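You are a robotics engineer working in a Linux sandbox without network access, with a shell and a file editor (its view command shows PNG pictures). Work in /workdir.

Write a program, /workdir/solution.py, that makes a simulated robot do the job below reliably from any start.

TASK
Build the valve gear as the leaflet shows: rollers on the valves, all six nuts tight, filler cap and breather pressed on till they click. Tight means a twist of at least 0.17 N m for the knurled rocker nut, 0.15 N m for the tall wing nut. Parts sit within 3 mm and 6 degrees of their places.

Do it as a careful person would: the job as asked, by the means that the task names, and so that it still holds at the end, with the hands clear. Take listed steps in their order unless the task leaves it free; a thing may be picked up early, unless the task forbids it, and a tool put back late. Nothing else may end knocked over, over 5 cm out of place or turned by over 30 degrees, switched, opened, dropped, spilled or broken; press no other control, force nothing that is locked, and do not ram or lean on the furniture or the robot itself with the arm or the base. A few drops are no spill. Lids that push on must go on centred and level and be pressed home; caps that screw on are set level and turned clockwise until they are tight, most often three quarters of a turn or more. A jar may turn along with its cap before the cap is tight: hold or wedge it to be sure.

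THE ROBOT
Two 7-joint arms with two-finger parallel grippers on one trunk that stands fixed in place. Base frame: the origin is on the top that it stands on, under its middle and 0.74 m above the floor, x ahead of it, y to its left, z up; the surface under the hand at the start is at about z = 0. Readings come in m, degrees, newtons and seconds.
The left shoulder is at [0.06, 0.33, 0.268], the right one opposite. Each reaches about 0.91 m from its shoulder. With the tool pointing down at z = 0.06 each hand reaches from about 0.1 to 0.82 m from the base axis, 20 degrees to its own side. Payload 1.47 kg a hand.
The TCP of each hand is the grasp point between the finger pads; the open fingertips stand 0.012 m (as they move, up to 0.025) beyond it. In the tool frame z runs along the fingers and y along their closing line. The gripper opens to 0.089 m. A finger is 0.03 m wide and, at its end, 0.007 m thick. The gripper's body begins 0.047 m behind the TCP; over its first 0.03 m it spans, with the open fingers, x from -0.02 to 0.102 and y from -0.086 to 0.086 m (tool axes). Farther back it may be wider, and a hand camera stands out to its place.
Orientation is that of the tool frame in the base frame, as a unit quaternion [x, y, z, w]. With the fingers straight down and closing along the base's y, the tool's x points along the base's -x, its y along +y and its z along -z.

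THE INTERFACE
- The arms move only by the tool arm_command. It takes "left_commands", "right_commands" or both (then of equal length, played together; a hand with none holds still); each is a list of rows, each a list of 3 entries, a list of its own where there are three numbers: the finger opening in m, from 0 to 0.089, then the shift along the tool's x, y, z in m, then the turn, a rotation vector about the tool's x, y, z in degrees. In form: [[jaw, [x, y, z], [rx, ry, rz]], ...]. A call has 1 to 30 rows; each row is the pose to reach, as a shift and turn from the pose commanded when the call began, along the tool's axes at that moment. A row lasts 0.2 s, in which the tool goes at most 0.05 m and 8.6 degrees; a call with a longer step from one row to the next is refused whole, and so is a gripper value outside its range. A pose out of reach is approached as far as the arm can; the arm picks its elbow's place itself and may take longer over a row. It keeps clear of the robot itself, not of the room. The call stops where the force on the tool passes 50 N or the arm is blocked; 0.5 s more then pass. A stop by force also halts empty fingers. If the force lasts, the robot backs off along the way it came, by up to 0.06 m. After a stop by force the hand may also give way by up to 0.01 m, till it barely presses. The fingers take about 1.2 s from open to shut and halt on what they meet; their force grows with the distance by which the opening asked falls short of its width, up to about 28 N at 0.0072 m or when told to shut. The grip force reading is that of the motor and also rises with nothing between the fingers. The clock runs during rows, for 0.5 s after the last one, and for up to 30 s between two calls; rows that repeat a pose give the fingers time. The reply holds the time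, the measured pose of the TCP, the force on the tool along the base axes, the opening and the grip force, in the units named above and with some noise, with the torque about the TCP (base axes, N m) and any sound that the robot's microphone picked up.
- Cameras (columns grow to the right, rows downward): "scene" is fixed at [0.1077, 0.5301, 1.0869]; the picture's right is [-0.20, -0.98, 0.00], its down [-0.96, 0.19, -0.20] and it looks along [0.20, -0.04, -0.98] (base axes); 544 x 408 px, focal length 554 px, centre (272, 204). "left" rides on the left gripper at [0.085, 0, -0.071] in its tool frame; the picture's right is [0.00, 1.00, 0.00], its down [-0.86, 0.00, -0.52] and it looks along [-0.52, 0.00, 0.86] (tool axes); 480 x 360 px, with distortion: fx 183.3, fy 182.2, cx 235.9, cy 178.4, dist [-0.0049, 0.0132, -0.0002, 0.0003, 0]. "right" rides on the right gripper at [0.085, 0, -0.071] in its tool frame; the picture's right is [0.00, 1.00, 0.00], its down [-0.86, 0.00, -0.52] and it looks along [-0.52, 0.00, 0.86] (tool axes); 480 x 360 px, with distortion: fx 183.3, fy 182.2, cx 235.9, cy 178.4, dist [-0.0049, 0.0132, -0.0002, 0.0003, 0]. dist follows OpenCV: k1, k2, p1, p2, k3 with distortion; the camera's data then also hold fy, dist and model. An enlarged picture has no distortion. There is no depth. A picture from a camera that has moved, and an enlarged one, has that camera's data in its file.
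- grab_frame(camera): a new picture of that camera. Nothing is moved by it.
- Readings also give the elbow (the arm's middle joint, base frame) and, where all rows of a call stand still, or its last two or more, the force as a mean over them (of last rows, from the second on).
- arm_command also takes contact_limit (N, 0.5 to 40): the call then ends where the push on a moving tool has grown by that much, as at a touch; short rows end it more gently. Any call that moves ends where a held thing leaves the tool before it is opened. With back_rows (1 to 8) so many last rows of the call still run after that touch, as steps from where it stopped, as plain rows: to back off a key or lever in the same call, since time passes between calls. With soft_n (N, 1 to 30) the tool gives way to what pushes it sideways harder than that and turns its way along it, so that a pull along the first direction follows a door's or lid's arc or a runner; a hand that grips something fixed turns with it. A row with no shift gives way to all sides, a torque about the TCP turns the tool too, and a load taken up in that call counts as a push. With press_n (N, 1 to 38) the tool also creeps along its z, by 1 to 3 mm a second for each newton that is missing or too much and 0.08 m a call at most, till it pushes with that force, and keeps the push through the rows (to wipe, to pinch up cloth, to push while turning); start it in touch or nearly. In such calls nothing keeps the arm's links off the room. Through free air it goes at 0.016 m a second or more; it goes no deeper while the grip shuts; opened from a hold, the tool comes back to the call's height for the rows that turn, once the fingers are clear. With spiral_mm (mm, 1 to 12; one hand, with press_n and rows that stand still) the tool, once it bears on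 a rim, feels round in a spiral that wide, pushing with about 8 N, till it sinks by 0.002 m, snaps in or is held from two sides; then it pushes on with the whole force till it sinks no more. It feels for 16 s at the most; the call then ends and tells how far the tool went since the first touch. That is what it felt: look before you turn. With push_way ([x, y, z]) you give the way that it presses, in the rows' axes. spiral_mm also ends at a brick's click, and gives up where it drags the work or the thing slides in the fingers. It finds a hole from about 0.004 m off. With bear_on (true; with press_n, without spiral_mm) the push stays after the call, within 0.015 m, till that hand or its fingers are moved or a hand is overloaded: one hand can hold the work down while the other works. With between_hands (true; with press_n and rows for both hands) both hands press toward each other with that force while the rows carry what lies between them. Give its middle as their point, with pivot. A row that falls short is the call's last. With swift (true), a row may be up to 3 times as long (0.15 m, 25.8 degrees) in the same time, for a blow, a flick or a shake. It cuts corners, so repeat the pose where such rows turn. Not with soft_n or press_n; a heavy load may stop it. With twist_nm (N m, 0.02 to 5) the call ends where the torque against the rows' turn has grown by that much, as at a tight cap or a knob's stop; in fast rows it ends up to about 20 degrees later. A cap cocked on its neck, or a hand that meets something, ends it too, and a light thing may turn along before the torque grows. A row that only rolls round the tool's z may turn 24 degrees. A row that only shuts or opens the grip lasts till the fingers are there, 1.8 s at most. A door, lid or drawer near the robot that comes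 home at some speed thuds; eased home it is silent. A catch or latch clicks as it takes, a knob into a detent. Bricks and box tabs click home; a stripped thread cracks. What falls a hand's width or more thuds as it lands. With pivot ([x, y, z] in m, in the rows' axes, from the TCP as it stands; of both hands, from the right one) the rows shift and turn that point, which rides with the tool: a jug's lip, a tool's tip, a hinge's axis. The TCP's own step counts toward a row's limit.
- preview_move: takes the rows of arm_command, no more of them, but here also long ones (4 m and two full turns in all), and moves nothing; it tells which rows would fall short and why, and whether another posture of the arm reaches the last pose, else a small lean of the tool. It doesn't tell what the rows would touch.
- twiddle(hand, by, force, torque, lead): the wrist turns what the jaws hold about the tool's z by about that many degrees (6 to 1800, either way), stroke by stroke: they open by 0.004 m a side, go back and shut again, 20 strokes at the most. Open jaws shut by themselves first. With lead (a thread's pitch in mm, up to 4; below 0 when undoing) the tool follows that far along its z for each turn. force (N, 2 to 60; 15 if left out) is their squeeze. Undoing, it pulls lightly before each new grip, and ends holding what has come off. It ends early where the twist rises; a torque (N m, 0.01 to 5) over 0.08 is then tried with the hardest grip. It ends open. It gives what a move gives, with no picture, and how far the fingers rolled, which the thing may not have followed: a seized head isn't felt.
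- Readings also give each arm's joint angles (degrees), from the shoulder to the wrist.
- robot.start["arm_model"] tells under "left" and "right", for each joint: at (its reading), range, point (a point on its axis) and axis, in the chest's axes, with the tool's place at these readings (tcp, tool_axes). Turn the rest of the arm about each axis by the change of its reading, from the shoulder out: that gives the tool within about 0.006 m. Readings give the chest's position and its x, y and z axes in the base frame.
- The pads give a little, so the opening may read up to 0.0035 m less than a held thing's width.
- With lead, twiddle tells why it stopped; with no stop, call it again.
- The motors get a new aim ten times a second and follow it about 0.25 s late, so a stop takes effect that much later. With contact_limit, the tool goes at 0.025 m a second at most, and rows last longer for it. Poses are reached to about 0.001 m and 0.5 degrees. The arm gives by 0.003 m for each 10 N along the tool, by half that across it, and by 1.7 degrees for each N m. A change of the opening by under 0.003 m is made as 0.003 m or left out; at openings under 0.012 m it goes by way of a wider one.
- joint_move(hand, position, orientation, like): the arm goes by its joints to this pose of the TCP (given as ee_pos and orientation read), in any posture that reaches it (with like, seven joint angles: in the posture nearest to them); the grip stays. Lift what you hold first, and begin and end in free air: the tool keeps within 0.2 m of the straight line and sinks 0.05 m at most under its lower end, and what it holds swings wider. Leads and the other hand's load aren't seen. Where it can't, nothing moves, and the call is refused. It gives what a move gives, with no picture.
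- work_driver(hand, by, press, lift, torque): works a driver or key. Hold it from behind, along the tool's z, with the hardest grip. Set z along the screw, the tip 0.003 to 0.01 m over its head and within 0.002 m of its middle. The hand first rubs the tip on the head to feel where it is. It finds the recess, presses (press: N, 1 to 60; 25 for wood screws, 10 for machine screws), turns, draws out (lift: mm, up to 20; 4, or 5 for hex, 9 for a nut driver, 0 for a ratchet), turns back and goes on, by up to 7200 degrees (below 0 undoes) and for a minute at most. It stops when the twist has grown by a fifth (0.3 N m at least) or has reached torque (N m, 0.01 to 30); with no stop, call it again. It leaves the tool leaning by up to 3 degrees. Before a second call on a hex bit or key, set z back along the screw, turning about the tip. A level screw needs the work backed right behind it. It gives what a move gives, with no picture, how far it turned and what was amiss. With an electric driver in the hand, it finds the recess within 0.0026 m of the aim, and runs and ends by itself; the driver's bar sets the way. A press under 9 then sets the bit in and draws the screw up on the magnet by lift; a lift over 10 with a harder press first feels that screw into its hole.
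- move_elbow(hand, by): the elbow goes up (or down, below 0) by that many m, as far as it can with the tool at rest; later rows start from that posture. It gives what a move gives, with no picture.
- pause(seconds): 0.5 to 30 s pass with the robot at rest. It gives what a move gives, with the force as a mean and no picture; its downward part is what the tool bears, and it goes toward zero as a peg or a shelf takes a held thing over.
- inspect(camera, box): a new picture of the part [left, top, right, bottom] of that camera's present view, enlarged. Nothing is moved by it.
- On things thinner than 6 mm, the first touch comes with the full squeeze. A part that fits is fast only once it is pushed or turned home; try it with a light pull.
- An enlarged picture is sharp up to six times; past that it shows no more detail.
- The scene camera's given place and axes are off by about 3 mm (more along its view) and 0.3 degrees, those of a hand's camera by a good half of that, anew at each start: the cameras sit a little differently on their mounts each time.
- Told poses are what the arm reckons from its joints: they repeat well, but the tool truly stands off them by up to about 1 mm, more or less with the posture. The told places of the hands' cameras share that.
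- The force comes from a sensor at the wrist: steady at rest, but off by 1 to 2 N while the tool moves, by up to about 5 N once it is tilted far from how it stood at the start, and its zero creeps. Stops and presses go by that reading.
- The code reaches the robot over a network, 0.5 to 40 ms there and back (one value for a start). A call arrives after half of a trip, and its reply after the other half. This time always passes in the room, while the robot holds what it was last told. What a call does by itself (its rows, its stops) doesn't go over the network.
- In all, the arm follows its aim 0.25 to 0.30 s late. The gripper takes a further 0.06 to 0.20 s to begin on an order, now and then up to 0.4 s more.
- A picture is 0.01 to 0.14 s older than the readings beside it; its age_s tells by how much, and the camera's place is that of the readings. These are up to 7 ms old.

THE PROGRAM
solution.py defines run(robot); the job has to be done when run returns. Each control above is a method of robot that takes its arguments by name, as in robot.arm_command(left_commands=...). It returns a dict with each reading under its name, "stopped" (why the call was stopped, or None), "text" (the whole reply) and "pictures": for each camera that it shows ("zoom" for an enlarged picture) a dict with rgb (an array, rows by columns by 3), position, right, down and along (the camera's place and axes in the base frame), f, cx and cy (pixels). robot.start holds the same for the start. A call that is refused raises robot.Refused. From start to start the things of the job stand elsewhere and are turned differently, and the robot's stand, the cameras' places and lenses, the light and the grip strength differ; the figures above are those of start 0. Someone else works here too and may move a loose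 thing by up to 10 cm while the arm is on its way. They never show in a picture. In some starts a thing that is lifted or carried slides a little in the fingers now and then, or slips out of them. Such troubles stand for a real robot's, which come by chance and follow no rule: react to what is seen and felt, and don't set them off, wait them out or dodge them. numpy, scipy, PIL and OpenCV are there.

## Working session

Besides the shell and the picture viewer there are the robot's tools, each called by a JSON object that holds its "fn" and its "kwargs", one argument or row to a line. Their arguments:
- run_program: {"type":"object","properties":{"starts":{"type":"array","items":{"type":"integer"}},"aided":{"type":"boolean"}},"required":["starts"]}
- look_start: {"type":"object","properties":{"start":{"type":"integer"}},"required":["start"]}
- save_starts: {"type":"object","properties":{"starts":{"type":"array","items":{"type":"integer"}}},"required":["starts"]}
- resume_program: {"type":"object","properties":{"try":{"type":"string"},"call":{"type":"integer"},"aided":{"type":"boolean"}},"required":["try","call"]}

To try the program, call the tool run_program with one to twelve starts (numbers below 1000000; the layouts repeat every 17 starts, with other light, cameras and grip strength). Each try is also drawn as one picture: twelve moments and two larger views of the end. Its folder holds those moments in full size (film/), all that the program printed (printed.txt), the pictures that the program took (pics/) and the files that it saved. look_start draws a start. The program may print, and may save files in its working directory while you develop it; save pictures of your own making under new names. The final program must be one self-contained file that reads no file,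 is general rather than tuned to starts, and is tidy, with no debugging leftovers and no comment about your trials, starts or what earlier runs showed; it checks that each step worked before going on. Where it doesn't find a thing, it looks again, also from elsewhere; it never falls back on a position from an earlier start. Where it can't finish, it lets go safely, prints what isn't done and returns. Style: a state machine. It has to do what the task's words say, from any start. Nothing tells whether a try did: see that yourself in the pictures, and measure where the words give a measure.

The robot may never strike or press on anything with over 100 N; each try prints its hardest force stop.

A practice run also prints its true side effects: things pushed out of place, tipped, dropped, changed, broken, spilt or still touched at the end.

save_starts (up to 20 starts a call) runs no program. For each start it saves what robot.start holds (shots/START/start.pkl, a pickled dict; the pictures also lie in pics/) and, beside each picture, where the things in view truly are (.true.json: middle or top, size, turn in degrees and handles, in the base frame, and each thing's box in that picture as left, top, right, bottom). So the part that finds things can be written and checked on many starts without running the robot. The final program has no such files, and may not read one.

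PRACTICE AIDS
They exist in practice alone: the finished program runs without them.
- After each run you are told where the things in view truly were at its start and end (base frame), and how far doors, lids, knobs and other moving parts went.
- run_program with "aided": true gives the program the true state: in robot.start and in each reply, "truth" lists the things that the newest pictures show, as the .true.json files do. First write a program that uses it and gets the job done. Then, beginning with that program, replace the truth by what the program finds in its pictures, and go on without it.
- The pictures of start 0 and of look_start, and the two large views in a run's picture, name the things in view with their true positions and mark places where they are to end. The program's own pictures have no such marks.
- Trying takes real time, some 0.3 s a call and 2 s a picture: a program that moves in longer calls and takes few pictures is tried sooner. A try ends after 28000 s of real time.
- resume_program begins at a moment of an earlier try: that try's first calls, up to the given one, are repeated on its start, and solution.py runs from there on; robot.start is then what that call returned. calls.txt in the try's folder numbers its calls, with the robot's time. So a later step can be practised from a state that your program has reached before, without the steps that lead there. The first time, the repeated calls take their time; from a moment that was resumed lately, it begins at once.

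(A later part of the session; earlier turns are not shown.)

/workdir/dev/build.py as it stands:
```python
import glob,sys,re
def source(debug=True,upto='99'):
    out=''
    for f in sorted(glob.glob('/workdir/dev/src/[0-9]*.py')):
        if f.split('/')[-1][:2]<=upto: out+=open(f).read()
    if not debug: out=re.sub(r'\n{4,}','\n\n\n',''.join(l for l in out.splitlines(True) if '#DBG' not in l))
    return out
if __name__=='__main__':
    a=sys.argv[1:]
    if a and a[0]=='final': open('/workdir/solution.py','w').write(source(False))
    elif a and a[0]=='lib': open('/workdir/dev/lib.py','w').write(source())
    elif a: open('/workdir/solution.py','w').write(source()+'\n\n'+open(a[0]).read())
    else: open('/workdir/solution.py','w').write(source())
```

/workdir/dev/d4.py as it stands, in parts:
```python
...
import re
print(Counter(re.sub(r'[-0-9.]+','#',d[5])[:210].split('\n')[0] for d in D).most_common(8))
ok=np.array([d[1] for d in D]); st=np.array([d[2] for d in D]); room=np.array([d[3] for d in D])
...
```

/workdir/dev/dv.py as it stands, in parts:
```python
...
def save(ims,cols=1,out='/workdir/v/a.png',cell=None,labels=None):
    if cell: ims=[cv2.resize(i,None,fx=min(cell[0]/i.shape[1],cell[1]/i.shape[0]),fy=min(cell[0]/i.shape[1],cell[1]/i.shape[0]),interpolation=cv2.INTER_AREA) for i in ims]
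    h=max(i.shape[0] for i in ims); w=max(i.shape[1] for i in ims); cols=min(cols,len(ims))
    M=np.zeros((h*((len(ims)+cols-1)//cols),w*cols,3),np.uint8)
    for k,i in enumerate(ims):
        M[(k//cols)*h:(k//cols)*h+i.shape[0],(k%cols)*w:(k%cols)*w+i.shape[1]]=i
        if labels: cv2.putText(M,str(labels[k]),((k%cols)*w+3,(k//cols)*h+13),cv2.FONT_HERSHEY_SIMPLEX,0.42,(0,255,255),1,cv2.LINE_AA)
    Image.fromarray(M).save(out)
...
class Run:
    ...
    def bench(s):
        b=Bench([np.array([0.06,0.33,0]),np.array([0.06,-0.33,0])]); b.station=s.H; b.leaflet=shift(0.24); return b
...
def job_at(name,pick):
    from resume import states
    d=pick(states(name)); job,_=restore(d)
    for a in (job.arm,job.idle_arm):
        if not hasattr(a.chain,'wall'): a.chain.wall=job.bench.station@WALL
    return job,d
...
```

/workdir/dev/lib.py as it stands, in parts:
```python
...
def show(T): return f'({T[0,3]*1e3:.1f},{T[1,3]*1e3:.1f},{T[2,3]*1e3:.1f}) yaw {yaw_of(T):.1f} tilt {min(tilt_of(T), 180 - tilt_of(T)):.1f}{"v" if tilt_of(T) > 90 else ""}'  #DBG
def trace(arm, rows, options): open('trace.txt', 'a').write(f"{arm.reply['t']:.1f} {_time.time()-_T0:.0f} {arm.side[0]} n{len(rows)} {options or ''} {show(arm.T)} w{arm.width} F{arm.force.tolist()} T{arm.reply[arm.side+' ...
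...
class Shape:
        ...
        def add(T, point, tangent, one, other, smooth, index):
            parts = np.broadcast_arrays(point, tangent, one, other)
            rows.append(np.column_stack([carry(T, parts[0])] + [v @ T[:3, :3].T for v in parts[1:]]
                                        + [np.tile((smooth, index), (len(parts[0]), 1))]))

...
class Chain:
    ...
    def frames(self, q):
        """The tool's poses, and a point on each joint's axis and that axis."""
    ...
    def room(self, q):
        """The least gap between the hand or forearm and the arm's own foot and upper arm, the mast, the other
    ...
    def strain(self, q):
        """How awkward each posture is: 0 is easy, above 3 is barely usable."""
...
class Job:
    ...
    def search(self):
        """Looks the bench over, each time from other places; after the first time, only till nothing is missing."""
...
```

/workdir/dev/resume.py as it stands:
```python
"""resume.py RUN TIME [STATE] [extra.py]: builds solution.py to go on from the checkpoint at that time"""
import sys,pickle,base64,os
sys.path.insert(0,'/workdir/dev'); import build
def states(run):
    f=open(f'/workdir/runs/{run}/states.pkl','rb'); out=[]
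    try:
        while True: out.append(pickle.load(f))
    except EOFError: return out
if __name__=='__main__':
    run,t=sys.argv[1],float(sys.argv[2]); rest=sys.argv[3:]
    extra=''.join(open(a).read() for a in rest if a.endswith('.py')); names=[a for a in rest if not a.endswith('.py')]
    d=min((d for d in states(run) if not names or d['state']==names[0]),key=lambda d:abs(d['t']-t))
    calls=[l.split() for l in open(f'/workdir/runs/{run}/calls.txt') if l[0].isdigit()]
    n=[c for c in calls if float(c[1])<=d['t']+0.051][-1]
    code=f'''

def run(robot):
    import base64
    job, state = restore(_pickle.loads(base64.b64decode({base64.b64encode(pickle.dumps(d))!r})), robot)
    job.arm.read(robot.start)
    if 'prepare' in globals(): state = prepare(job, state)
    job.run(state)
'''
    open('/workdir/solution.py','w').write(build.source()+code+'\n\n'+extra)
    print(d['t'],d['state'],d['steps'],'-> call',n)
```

```bash
cd /workdir; grep -l "leant on\|bumped\|hit " runs/0[23]*/trace.txt | tr '\n' ' '; echo; grep -H "leant on" runs/*/trace.txt | sed 's/runs.//; s/.trace.txt//; s/F\[.*q\[/q[/' | cut -c1-230 | head -40; cat runs/0[3]*/trace.txt | sed 's/.*q\[[^]]*\]//' | sed 's/[-0-9.]\+/N/g' | tr '|' '\n' | sed 's/^ *//; s/ *$//' | cut -c1-110 | sort | uniq -c | sort -rn | head -30
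```

```text
runs/020_start42/trace.txt runs/025_start70/trace.txt runs/032_start91/trace.txt runs/037_start140/trace.txt 
015_start3:778.7 546 l n7 joint_move (41.9,129.9,267.0) yaw 127.7 tilt 33.9v w0.0299 q[121, -31, -4, 140, -17, 102, -112] the left wrist leant on something, up to 31 N | stops so far: 1 | stopped (left hand): the arm was blocked; 
015_start3:779.8 546 l n12  (34.7,132.8,262.5) yaw 123.6 tilt 34.5v w0.0299 q[122, -31, -4, 140, -17, 102, -116] the left wrist leant on something, up to 40 N | hardest press of base, trunk or arm so far: 37 N | stops so far: 2 | 
020_start42:96.4 159 l n0 joint_move [ 22. -71.  48.  77.  12. 107. 144.] (5.2,90.4,633.4) yaw 97.7 tilt 33.9v w0.0297 q[20, -45, 37, 68, 6, 122, 161] the left wrist leant on something, up to 33 N | stops so far: 1 | stopped (righ
020_start42:97.2 161 l n0 joint_move [-20. -47.  24.  88.   2. 118. 127.] (4.8,90.6,633.5) yaw 97.6 tilt 33.9v w0.0297 q[20, -45, 37, 68, 6, 122, 160] the left wrist leant on something, up to 6 N | stops so far: 2 | stopped (left 
025_start70:224.9 427 l n10  (546.4,382.1,237.3) yaw -129.4 tilt 24.5v w0.0301 q[19, 29, -37, 81, 17, 100, -150] the left wrist leant on something, up to 142 N | heard: click | hardest press of base, trunk or arm so far: 126 N | s
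025_start70:227.5 430 l n10  (524.3,356.3,259.0) yaw -79.5 tilt 10.5v w0.0301 q[38, 9, -44, 102, 4, 82, -86] the left wrist leant on something, up to 47 N | hardest press of base, trunk or arm so far: 126 N | stops so far: 1, the 
032_start91:1996.0 2807 l n0 joint_move [ -23.  -94.   41.  153.   49.  112. -110.] (183.5,143.3,227.6) yaw -106.8 tilt 2.9v w0.0083 q[-19, -90, 42, 154, 47, 107, -107] the left upper arm leant on something, up to 11 N
037_start140:646.4 683 l n4  (239.6,382.7,230.9) yaw -135.0 tilt 0.3v w0.022 q[-125, -114, 31, 151, 45, 138, 122] the left upper arm leant on something, up to 19 N
037_start140:647.4 684 l n2  (239.6,382.7,230.8) yaw -135.0 tilt 0.3v w0.022 q[-125, -114, 31, 151, 45, 138, 122] the left upper arm leant on something, up to 20 N
037_start140:650.2 688 l n0 joint_move [-104.  -96.   38.  135.   46.  122.   69.] (311.5,356.8,292.8) yaw 141.9 tilt 8.0v w0.022 q[-90, -85, 42, 137, 41, 111, 80] the left upper arm leant on something, up to 20 N
  23531 
   1267 stops so far: N, the hardest at N N
    573 stopped in row N (left hand): the force on the tool changed by as much as was asked; the commanded pose now li
    483 stops so far: N
     80 refused [N N  N N  N N  N] (N,N,N) yaw N tilt Nv joint_move was refused: it found no way there; nothing moved
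     57 stopped in row N (left hand): the torque grew by the amount asked; the commanded pose is now the measured one
     56 heard: snap
     38 the left tool went since the first touch: [N, N, N]
     38 refused [N  N   N  N N  N  N] (N,N,N) yaw N tilt Nv joint_move was refused: it found no way there; nothing mov
     35 refused [ N N  N N  N N N] (N,N,N) yaw N tilt Nv joint_move was refused: it found no way there; nothing moved
     27 refused [N N  N N  N N N] (N,N,N) yaw N tilt Nv joint_move was refused: it found no way there; nothing moved
     26 stopped in row N (left hand): it sank and bears again, or is held from two sides; the commanded pose is now th
     25 refused [  N  N   N  N   N   N N] (N,N,N) yaw N tilt Nv joint_move was refused: it found no way there; nothing
     18 stopped in row N (left hand): the held thing left the tool; the commanded pose is now the measured one
     18 refused [ N N N N N  N  N] (N,N,N) yaw N tilt Nv joint_move was refused: it found no way there; nothing moved
     16 refused [ N  N  N N N N  N] (N,N,N) yaw N tilt Nv joint_move was refused: it found no way there; nothing moved
     16 refused [ N  N   N N  N N  N] (N,N,N) yaw N tilt Nv joint_move was refused: it found no way there; nothing mov
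     14 refused [ N  N   N  N N  N  N] (N,N,N) yaw N tilt Nv joint_move was refused: it found no way there; nothing mo
     14 refused [  N  N   N  N    N   N N] (N,N,N) yaw N tilt Nv joint_move was refused: it found no way there; nothin
     12 refused [N  N N  N  N  N  N] (N,N,N) yaw N tilt Nv joint_move was refused: it found no way there; nothing move
     10 refused [   N  N   N  N   N   N N] (N,N,N) yaw N tilt Nv joint_move was refused: it found no way there; nothin
      9 refused [  N   N  N  N N  N  N] (N,N,N) yaw N tilt Nv joint_move was refused: it found no way there; nothing m
      7 refused [  N  N    N  N   N   N N] (N,N,N) yaw N tilt Nv joint_move was refused: it found no way there; nothin
      6 stopped in row N (left hand): the arm was blocked (arm near the robot's body); the commanded pose is now the m
      6 refused [N N  N N   N  N N] (N,N,N) yaw N tilt Nv joint_move was refused: it found no way there; nothing moved
      6 refused [ N N N N  N  N  N] (N,N,N) yaw N tilt Nv joint_move was refused: it found no way there; nothing moved
      6 refused [ N N N N  N  N   N] (N,N,N) yaw N tilt Nv joint_move was refused: it found no way there; nothing move
      6 refused [ N  N  N N N N N] (N,N,N) yaw N tilt Nv joint_move was refused: it found no way there; nothing moved
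      6 refused [ N  N   N  N N  N   N] (N,N,N) yaw N tilt Nv joint_move was refused: it found no way there; nothing m
      5 stopped in row N (left hand): the force on the tool passed its limit at N N (the readings are from after the s
```

```bash
cd /workdir; grep -B3 -A2 "leant on" runs/032_start91/trace.txt | sed 's/F\[.*q\[/q[/' | cut -c1-230; cat > /tmp/a.py <<'E'
from dv import *
import re
job,d=job_at('037_start140',lambda S:[s for s in S if s['t']>=639 and s['state']=='FIT'][0])
ch=job.arm.chain; print(ch.low,ch.high,ch.points,ch.at); print(show(job.bench.station))
for q in ([-92,-90,34,152,38,113,150],[-125,-114,31,151,45,138,122],[-83,-103,53,168,56,110,47],[-85,-109,56,169,60,114,20],[-19,-90,42,154,47,107,-107]):
    q=np.array([q],float); T,P,A=ch.frames(q); print(q[0],'elbow',P[0,3],'wrist',P[0,5],'room',ch.room(q),'strain',ch.strain(q))
for d in sorted(glob.glob('/workdir/runs/0[23]*_start*')):
    if not os.path.exists(d+'/trace.txt') or int(d.split('/')[-1][:3])<26: continue
    Q=np.array([eval(m[1]) for l in open(d+'/trace.txt') if (m:=re.search(r' l n.* q(\[.*?\])',l))],float)
    if len(Q): print(d.split('/')[-1],int(Q[:,1].min()),(Q[:,1]<-85).sum(),(Q[:,1]<-95).sum(),len(Q),end=' | ')
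E
./py /tmp/a.py
```

```text
1990.4 2801 l n2  (50.1,612.7,84.0) yaw 60.2 tilt 8.4v w0.0079 q[-65, -23, -36, 163, -8, 39, -31] 
1992.8 2805 l n4  (50.5,612.1,200.1) yaw 60.1 tilt 8.4v w0.0079 q[-67, -39, -28, 152, -10, 66, -25] 
1994.4 2806 l n0 joint_move [-47. -64.   4. 153.  17.  86. -64.] (249.8,420.7,294.4) yaw -17.7 tilt 14.3v w0.0079 q[-44, -64, 2, 153, 15, 86, -62] 
1996.0 2807 l n0 joint_move [ -23.  -94.   41.  153.   49.  112. -110.] (183.5,143.3,227.6) yaw -106.8 tilt 2.9v w0.0083 q[-19, -90, 42, 154, 47, 107, -107] the left upper arm leant on something, up to 11 N
1997.0 2808 l n0 joint_move [ -19.  -99.   48.  154.   54.  116. -118.] (156.3,120.1,199.7) yaw -119.8 tilt 0.5v w0.0083 q[-15, -94, 48, 154, 52, 111, -114] 
1999.6 2810 l n6  (157.3,121.3,67.9) yaw -120.1 tilt 0.3v w0.0083 q[33, -38, 42, 174, 38, 44, -81] 
[-175. -116. -175.   -3. -175.  -95. -175.] [175. 118. 175. 181. 175. 178. 175.] [[0.06   0.33   0.268 ]
 [0.06   0.33   0.268 ]
 [0.0557 0.2534 0.5508]
 [0.0569 0.3041 0.5646]
 [0.0656 0.6546 0.5829]
 [0.0656 0.6546 0.5829]
 [0.0677 0.7304 0.4857]] [-86.82 -15.18  -1.76 114.93  -0.46  80.36  91.64]
(239.6,442.6,0.4) yaw 0.3 tilt 0.0
[-92. -90.  34. 152.  38. 113. 150.] elbow [0.0997 0.0382 0.3116] wrist [0.2183 0.3085 0.5015] room [0.0296] strain [0.1279]
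[-125. -114.   31.  151.   45.  138.  122.] elbow [0.2463 0.1113 0.19  ] wrist [0.2543 0.3096 0.4795] room [0.0196] strain [1.6416]
[ -83. -103.   53.  168.   56.  110.   47.] elbow [0.0661 0.0344 0.2329] wrist [0.2179 0.3088 0.3908] room [0.0404] strain [0.4266]
[ -85. -109.   56.  169.   60.  114.   20.] elbow [0.0785 0.0407 0.2004] wrist [0.2194 0.3076 0.3797] room [0.0361] strain [0.9446]
[ -19.  -90.   42.  154.   47.  107. -107.] elbow [-0.2056  0.2013  0.3071] wrist [0.1012 0.1515 0.4703] room [0.0567] strain [0.1225]
026_start85 -74 0 0 552 | 026_start86 -98 4 1 884 | 026_start87 -95 2 0 655 | 026_start88 -96 3 2 582 | 026_start89 -91 2 0 751 | 026_start90 -94 2 0 586 | 026_start91 -82 0 0 585 | 026_start92 -89 8 0 585 | 027_start86 -59 0 0 159 | 028_start86 -82 0 0 60 | 028_start90 -69 0 0 109 | 029_start85 -76 0 0 98 | 029_start86 -82 0 0 83 | 029_start87 -59 0 0 57 | 029_start89 -86 1 0 77 | 029_start90 -73 0 0 90 | 029_start91 -82 0 0 105 | 030_start100 -94 2 0 609 | 030_start93 -94 2 0 662 | 030_start94 -79 0 0 608 | 030_start95 -75 0 0 646 | 030_start96 -96 20 2 708 | 030_start97 -100 8 3 419 | 030_start98 -100 12 5 704 | 030_start99 -93 2 0 579 | 031_start101 -93 8 0 743 | 031_start102 -80 0 0 568 | 031_start103 -84 0 0 654 | 031_start104 -67 0 0 627 | 031_start105 -90 4 0 741 | 031_start106 -101 5 2 386 | 031_start107 -93 2 0 425 | 031_start108 -83 0 0 662 | 032_start100 -93 2 0 628 | 032_start106 -96 2 1 620 | 032_start85 -98 19 4 780 | 032_start87 -102 7 4 410 | 032_start89 -91 4 0 642 | 032_start91 -100 6 1 791 | 032_start94 -100 6 5 669 | 032_start97 -94 11 0 691 | 033_start109 -82 0 0 715 | 033_start110 -99 13 1 670 | 033_start111 -78 0 0 619 | 033_start112 -74 0 0 607 | 033_start113 -115 39 21 749 | 033_start114 -83 0 0 582 | 033_start115 -100 3 3 669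 | 033_start116 -78 0 0 601 | 037_start129 -97 2 2 622 | 037_start130 -113 46 15 758 | 037_start132 -67 0 0 609 | 037_start134 -101 3 2 869 | 037_start135 -84 0 0 631 | 037_start137 -87 4 0 640 | 037_start138 -75 0 0 635 | 037_start140 -114 39 20 754 | 038_start134 -45 0 0 138 | 
```

```bash
cd /workdir; ls runs/032_start91/film | head -20; python3 -c "
from PIL import Image
import glob
f=sorted(glob.glob('/workdir/runs/032_start91/film/*'))
ims=[Image.open(x).convert('RGB') for x in (f[0],f[8],f[-1],f[-2])]
print([i.size for i in ims])
M=Image.new('RGB',(1400,1040))
for k,i in enumerate(ims): M.paste(i.resize((700,520)),((k%2)*700,(k//2)*520))
M.save('/workdir/v/a.png')"
```

```text
00_0s.png
01_54s.png
02_118s.png
03_211s.png
04_352s.png
05_551s.png
06_861s.png
07_1071s.png
08_1335s.png
09_1643s.png
10_2143s.png
11_2637s.png
[(640, 400), (640, 400), (640, 400), (640, 400)]
```

View /workdir/v/a.png

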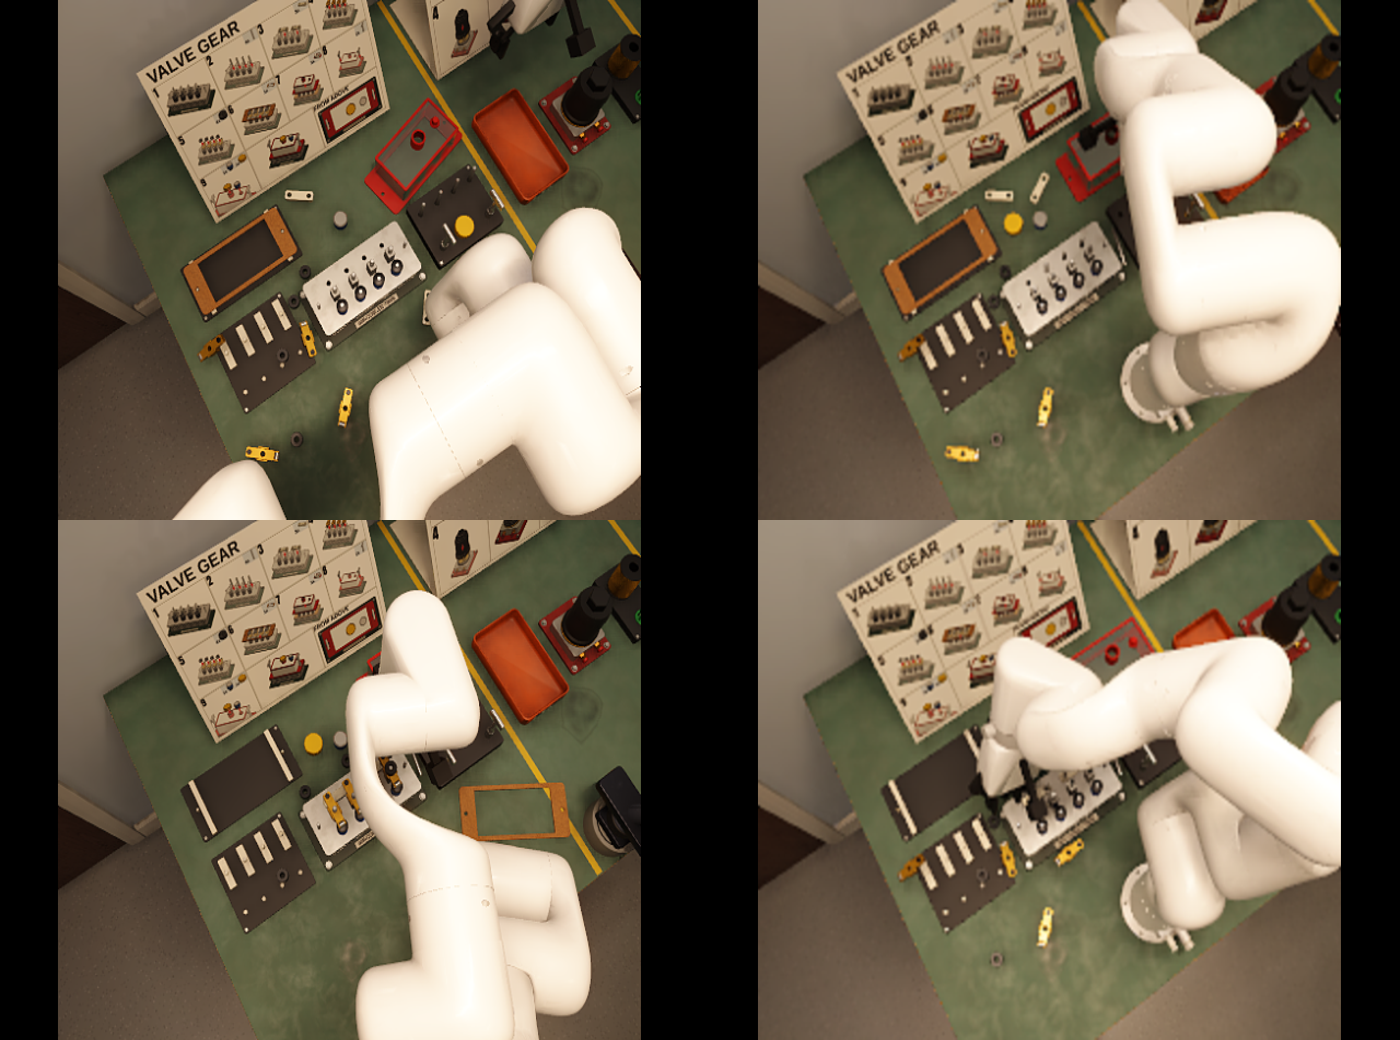

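```bash
cd /workdir; grep -n "def ramp" -A4 dev/src/10_math.py; cat > /tmp/a.py <<'E'
from dv import *
import re
job,d=job_at('037_start140',lambda S:[s for s in S if s['t']>=639 and s['state']=='FIT'][0])
ch=job.arm.chain; print(ch.axes.round(2))
allq=[];names=[]
for d in sorted(glob.glob('/workdir/runs/0[23]*_start*')):
    if not os.path.exists(d+'/trace.txt') or int(d.split('/')[-1][:3])<26: continue
    for l in open(d+'/trace.txt'):
        m=re.search(r' l n.* q(\[.*?\])',l)
        if m: allq.append(eval(m[1])); names.append((d.split('/')[-1],l.split()[0],'jm' if 'joint_move' in l else ''))
Q=np.array(allq,float); T,P,A=ch.frames(Q)
pickle.dump((Q,names),open('/tmp/q.pkl','wb'))
e,u=P[:,3],P[:,2]
dm=np.minimum(np.hypot(e[:,0],e[:,1]),np.hypot(u[:,0],u[:,1])); z=np.minimum(e[:,2],u[:,2])
print(len(Q)); print('mast',[(t,int((dm<t).sum()),len({names[i][0] for i in np.nonzero(dm<t)[0]})) for t in (.07,.08,.09,.1,.11,.12,.13,.15)])
print('z',[(t,int((z<t).sum()),len({names[i][0] for i in np.nonzero(z<t)[0]})) for t in (.15,.18,.2,.22,.25,.28,.3)])
seen=set()
for i in np.argsort(dm):
    if names[i][0] in seen: continue
    seen.add(names[i][0]); print(names[i],Q[i].astype(int),round(dm[i],3),e[i].round(2),T[i,:3,3].round(2))
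    if len(seen)>13: break
seen=set();print()
for i in np.argsort(z):
    if names[i][0] in seen: continue
    seen.add(names[i][0]); print(names[i],Q[i].astype(int),round(z[i],3),e[i].round(2),T[i,:3,3].round(2))
    if len(seen)>9: break
print(len({n[0] for n in names}))
E
./py /tmp/a.py
```

```text
[[ 0.    0.   -1.  ]
 [-1.    0.05  0.  ]
 [ 0.01  0.26 -0.97]
 [-1.    0.03 -0.01]
 [-0.03 -0.99  0.17]
 [-1.    0.03 -0.  ]
 [-0.    0.    1.  ]]
31858
mast [(0.07, 38, 11), (0.08, 66, 17), (0.09, 99, 24), (0.1, 153, 26), (0.11, 227, 31), (0.12, 296, 35), (0.13, 446, 45), (0.15, 846, 48)]
z [(0.15, 5, 3), (0.18, 16, 4), (0.2, 34, 4), (0.22, 54, 11), (0.25, 130, 23), (0.28, 240, 31), (0.3, 359, 35)]
('026_start89', '2218.8', '') [-72 -85  45 168  45  93  -4] 0.044 [0.01 0.04 0.33] [0.24 0.39 0.16]
('037_start140', '653.9', '') [-82 -92  41 162  44 106  50] 0.044 [0.05 0.03 0.3 ] [0.24 0.38 0.2 ]
('032_start94', '369.9', '') [ -84 -100   61  165   64  107  140] 0.052 [0.08 0.03 0.24] [0.27 0.38 0.13]
('030_start94', '243.9', 'jm') [-74 -78  36 158  41  97 122] 0.056 [0.01 0.05 0.37] [0.27 0.38 0.22]
('032_start100', '1679.4', 'jm') [-79 -70  13 158  34  86 -75] 0.06 [0.02 0.07 0.42] [0.24 0.47 0.28]
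('029_start85', '120.7', '') [-77 -70 -42 165 -15  70 -31] 0.062 [-0.03  0.08  0.4 ] [0.03 0.55 0.2 ]
('037_start130', '678.8', '') [-88 -93  27 140  36 128 128] 0.062 [0.07 0.03 0.3 ] [0.24 0.3  0.31]
('033_start113', '714.0', '') [-88 -94  26 141  36 127 128] 0.063 [0.07 0.03 0.29] [0.24 0.3  0.31]
('031_start108', '1599.3', '') [-73 -72  55 159  22  80  83] 0.064 [0.02 0.06 0.39] [0.23 0.46 0.19]
('037_start132', '1925.3', '') [-80 -67 -39 159  -7  77  37] 0.066 [-0.02  0.09  0.42] [0.02 0.54 0.24]
('032_start106', '1495.2', '') [-73 -72 -76 162 -40  79 -96] 0.067 [-0.07  0.08  0.37] [-0.03  0.5   0.1 ]
('031_start107', '1405.7', '') [ -75  -67   75  144 -114  -80   49] 0.07 [0.04 0.06 0.4 ] [0.29 0.17 0.12]
('032_start89', '1288.6', 'jm') [-78 -65   0 157   3  83 147] 0.07 [0.01 0.09 0.44] [0.11 0.52 0.27]
('032_start91', '2398.3', '') [-89 -77  55 168  64  83 100] 0.071 [0.1  0.05 0.36] [0.28 0.45 0.13]

('032_start87', '1071.3', '') [ 175  118 -135  106   76  121   35] 0.13 [-0.21  0.27  0.16] [-0.14 -0.09  0.21]
('033_start113', '716.1', '') [ -94 -115   31  152   44  138  123] 0.144 [0.11 0.05 0.18] [0.24 0.28 0.23]
('037_start140', '646.4', '') [-125 -114   31  151   45  138  122] 0.149 [0.25 0.11 0.19] [0.24 0.38 0.23]
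('037_start130', '680.9', '') [ -92 -113   31  150   44  136  125] 0.154 [0.1  0.04 0.19] [0.24 0.28 0.24]
('037_start134', '2597.2', '') [ -42 -101   40  160   53  114   45] 0.212 [-0.14  0.11  0.25] [0.23 0.2  0.21]
('031_start106', '95.4', '') [  61 -101  -38  150  -36  116  -46] 0.212 [-0.06  0.6   0.25] [0.23 0.38 0.26]
('030_start98', '2298.1', '') [  54 -100  -43  150  -61  120  -45] 0.217 [-0.08  0.59  0.25] [0.27 0.5  0.23]
('032_start91', '1682.5', '') [ -46 -100  -55  137  -37  124 -118] 0.217 [-0.18  0.15  0.25] [-0.09  0.47  0.23]
('030_start97', '1026.7', '') [  10 -100  -56  135  -37  131  -97] 0.217 [-0.22  0.42  0.25] [0.06 0.53 0.22]
('033_start115', '1715.3', '') [ -16 -100   44  164   49   98   84] 0.217 [-0.21  0.21  0.25] [0.22 0.18 0.2 ]
58
```

```bash
cd /workdir; grep -n "def ramp" -A4 dev/src/*.py; cat dev/fuzz.py | head -70; awk '$1>=670 && $1<=684' runs/037_start130/trace.txt | sed 's/F\[.*q\[/q[/' | cut -c1-200
```

```text
dev/src/40_vision.py:123:def ramp(value, zero, one):
dev/src/40_vision.py-124-    return np.clip((value - zero) / (one - zero), 0, 1)
dev/src/40_vision.py-125-
dev/src/40_vision.py-126-
dev/src/40_vision.py-127-def sample(image, pixels):
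from dv import *
import traceback
from resume import states
Arm.reaches=lambda s,T,opening: s.chain.off_foot(T[None])[0]>0.011
def say(*a): pass
run=sys.argv[1]; rng=np.random.default_rng(int(sys.argv[2])); names=sys.argv[3:]
S=states(run)
for kind in LEAFLET_ORDER:
    if names and kind.name.split()[-1] not in names: continue
    n=sum(len(k.seats) for k in LEAFLET_ORDER[LEAFLET_ORDER.index(kind):])
    d=[d for d in S if d['steps']==n and d['state']=='PLAN'][0]
    for rest in kind.rests:
        for trial in range(3):
            job,_=restore(d); arm,bench=job.arm,job.bench
            part=bench.loose(kind)[0]
            while True:
                spot=carry(bench.station,(rng.uniform(-0.25,0.2),rng.uniform(-0.3,0.33),0))
                T=bench.levelled(part.shape,centred(part.shape,turn(Z,rng.uniform(0,360))@rest,spot))
                if bench.floor(spot)<0.001 and bench.covers(spot[None])[0] and bench.solids(part).distance(carry(T,part.shape.cloud)).min()>0.004: break
            part.T=tidied(kind,T); part.moves=0; out=[]; t=time.time()
            try:
                for move in range(6):
                    f=at_part(arm,part,job.seat)
                    if not f: out.append('NONE drag' if kind.is_small and at_drag(arm,part) else 'NONE'); break
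                    if f.to_seat: out.append(f'seat({f.doubt:.1f})'); break
                    arm.load,arm.hold,arm.held_width=part,inverse(f.G),f.width
                    r=at_rest(arm,job.seat,[]); arm.load=None
                    if not r: out.append('NO REST'); break
                    P=r.T@arm.hold; part.T=tidied(kind,bench.levelled(part.shape,P)); part.moves+=1
                    out.append(f'move({f.doubt:.1f} w{f.width*1e3:.0f} lean{lean_of(f.T):.0f}->{lean_of(r.T):.0f} tilt{tilt_of(P):.0f})')
            except Exception: out.append(traceback.format_exc()[-400:])
            print(kind.name,f'{tilt_of(rest):.0f}',(spot[:2]*1e3).round(),' '.join(out),f'{time.time()-t:.0f}s',flush=True)
670.6 698 l n10 {'contact_limit': 12} (133.6,646.2,61.4) yaw 167.1 tilt 0.2v w0.0228 q[-74, -8, -3, 158, -1, 30, 91] 
671.6 698 l n2  (133.2,646.7,86.9) yaw 167.1 tilt 0.2v w0.0228 q[-74, -13, -3, 157, -1, 36, 91] 
674.5 703 l n4  (133.3,645.4,199.9) yaw 167.1 tilt 0.1v w0.0224 q[-76, -27, -1, 148, -1, 60, 91] 
676.0 705 l n0 joint_move [-68. -65.  19. 144.  22.  97. 130.] (243.1,416.7,319.8) yaw -173.6 tilt 4.6v w0.0224 q[-67, -65, 19, 144, 21, 97, 131] 
676.9 706 l n0 joint_move [-66. -75.  24. 144.  27. 107. 140.] (245.7,347.3,318.8) yaw -169.2 tilt 2.8v w0.0224 q[-66, -74, 24, 144, 27, 106, 141] 
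678.8 708 l n4  (242.5,298.1,310.5) yaw -165.7 tilt 1.1v w0.0224 q[-88, -93, 27, 140, 36, 128, 128] 
679.7 709 l n2  (240.7,282.2,306.0) yaw -164.8 tilt 0.4v w0.0224 q[-90, -97, 27, 140, 37, 132, 128] 
680.9 711 l n5  (239.7,282.4,237.4) yaw -164.8 tilt 0.4v w0.0224 q[-92, -113, 31, 150, 44, 136, 125] 
681.8 712 l n2  (239.8,282.3,237.8) yaw -164.8 tilt 0.4v w0.0224 q[-92, -113, 31, 150, 44, 136, 125] 
```

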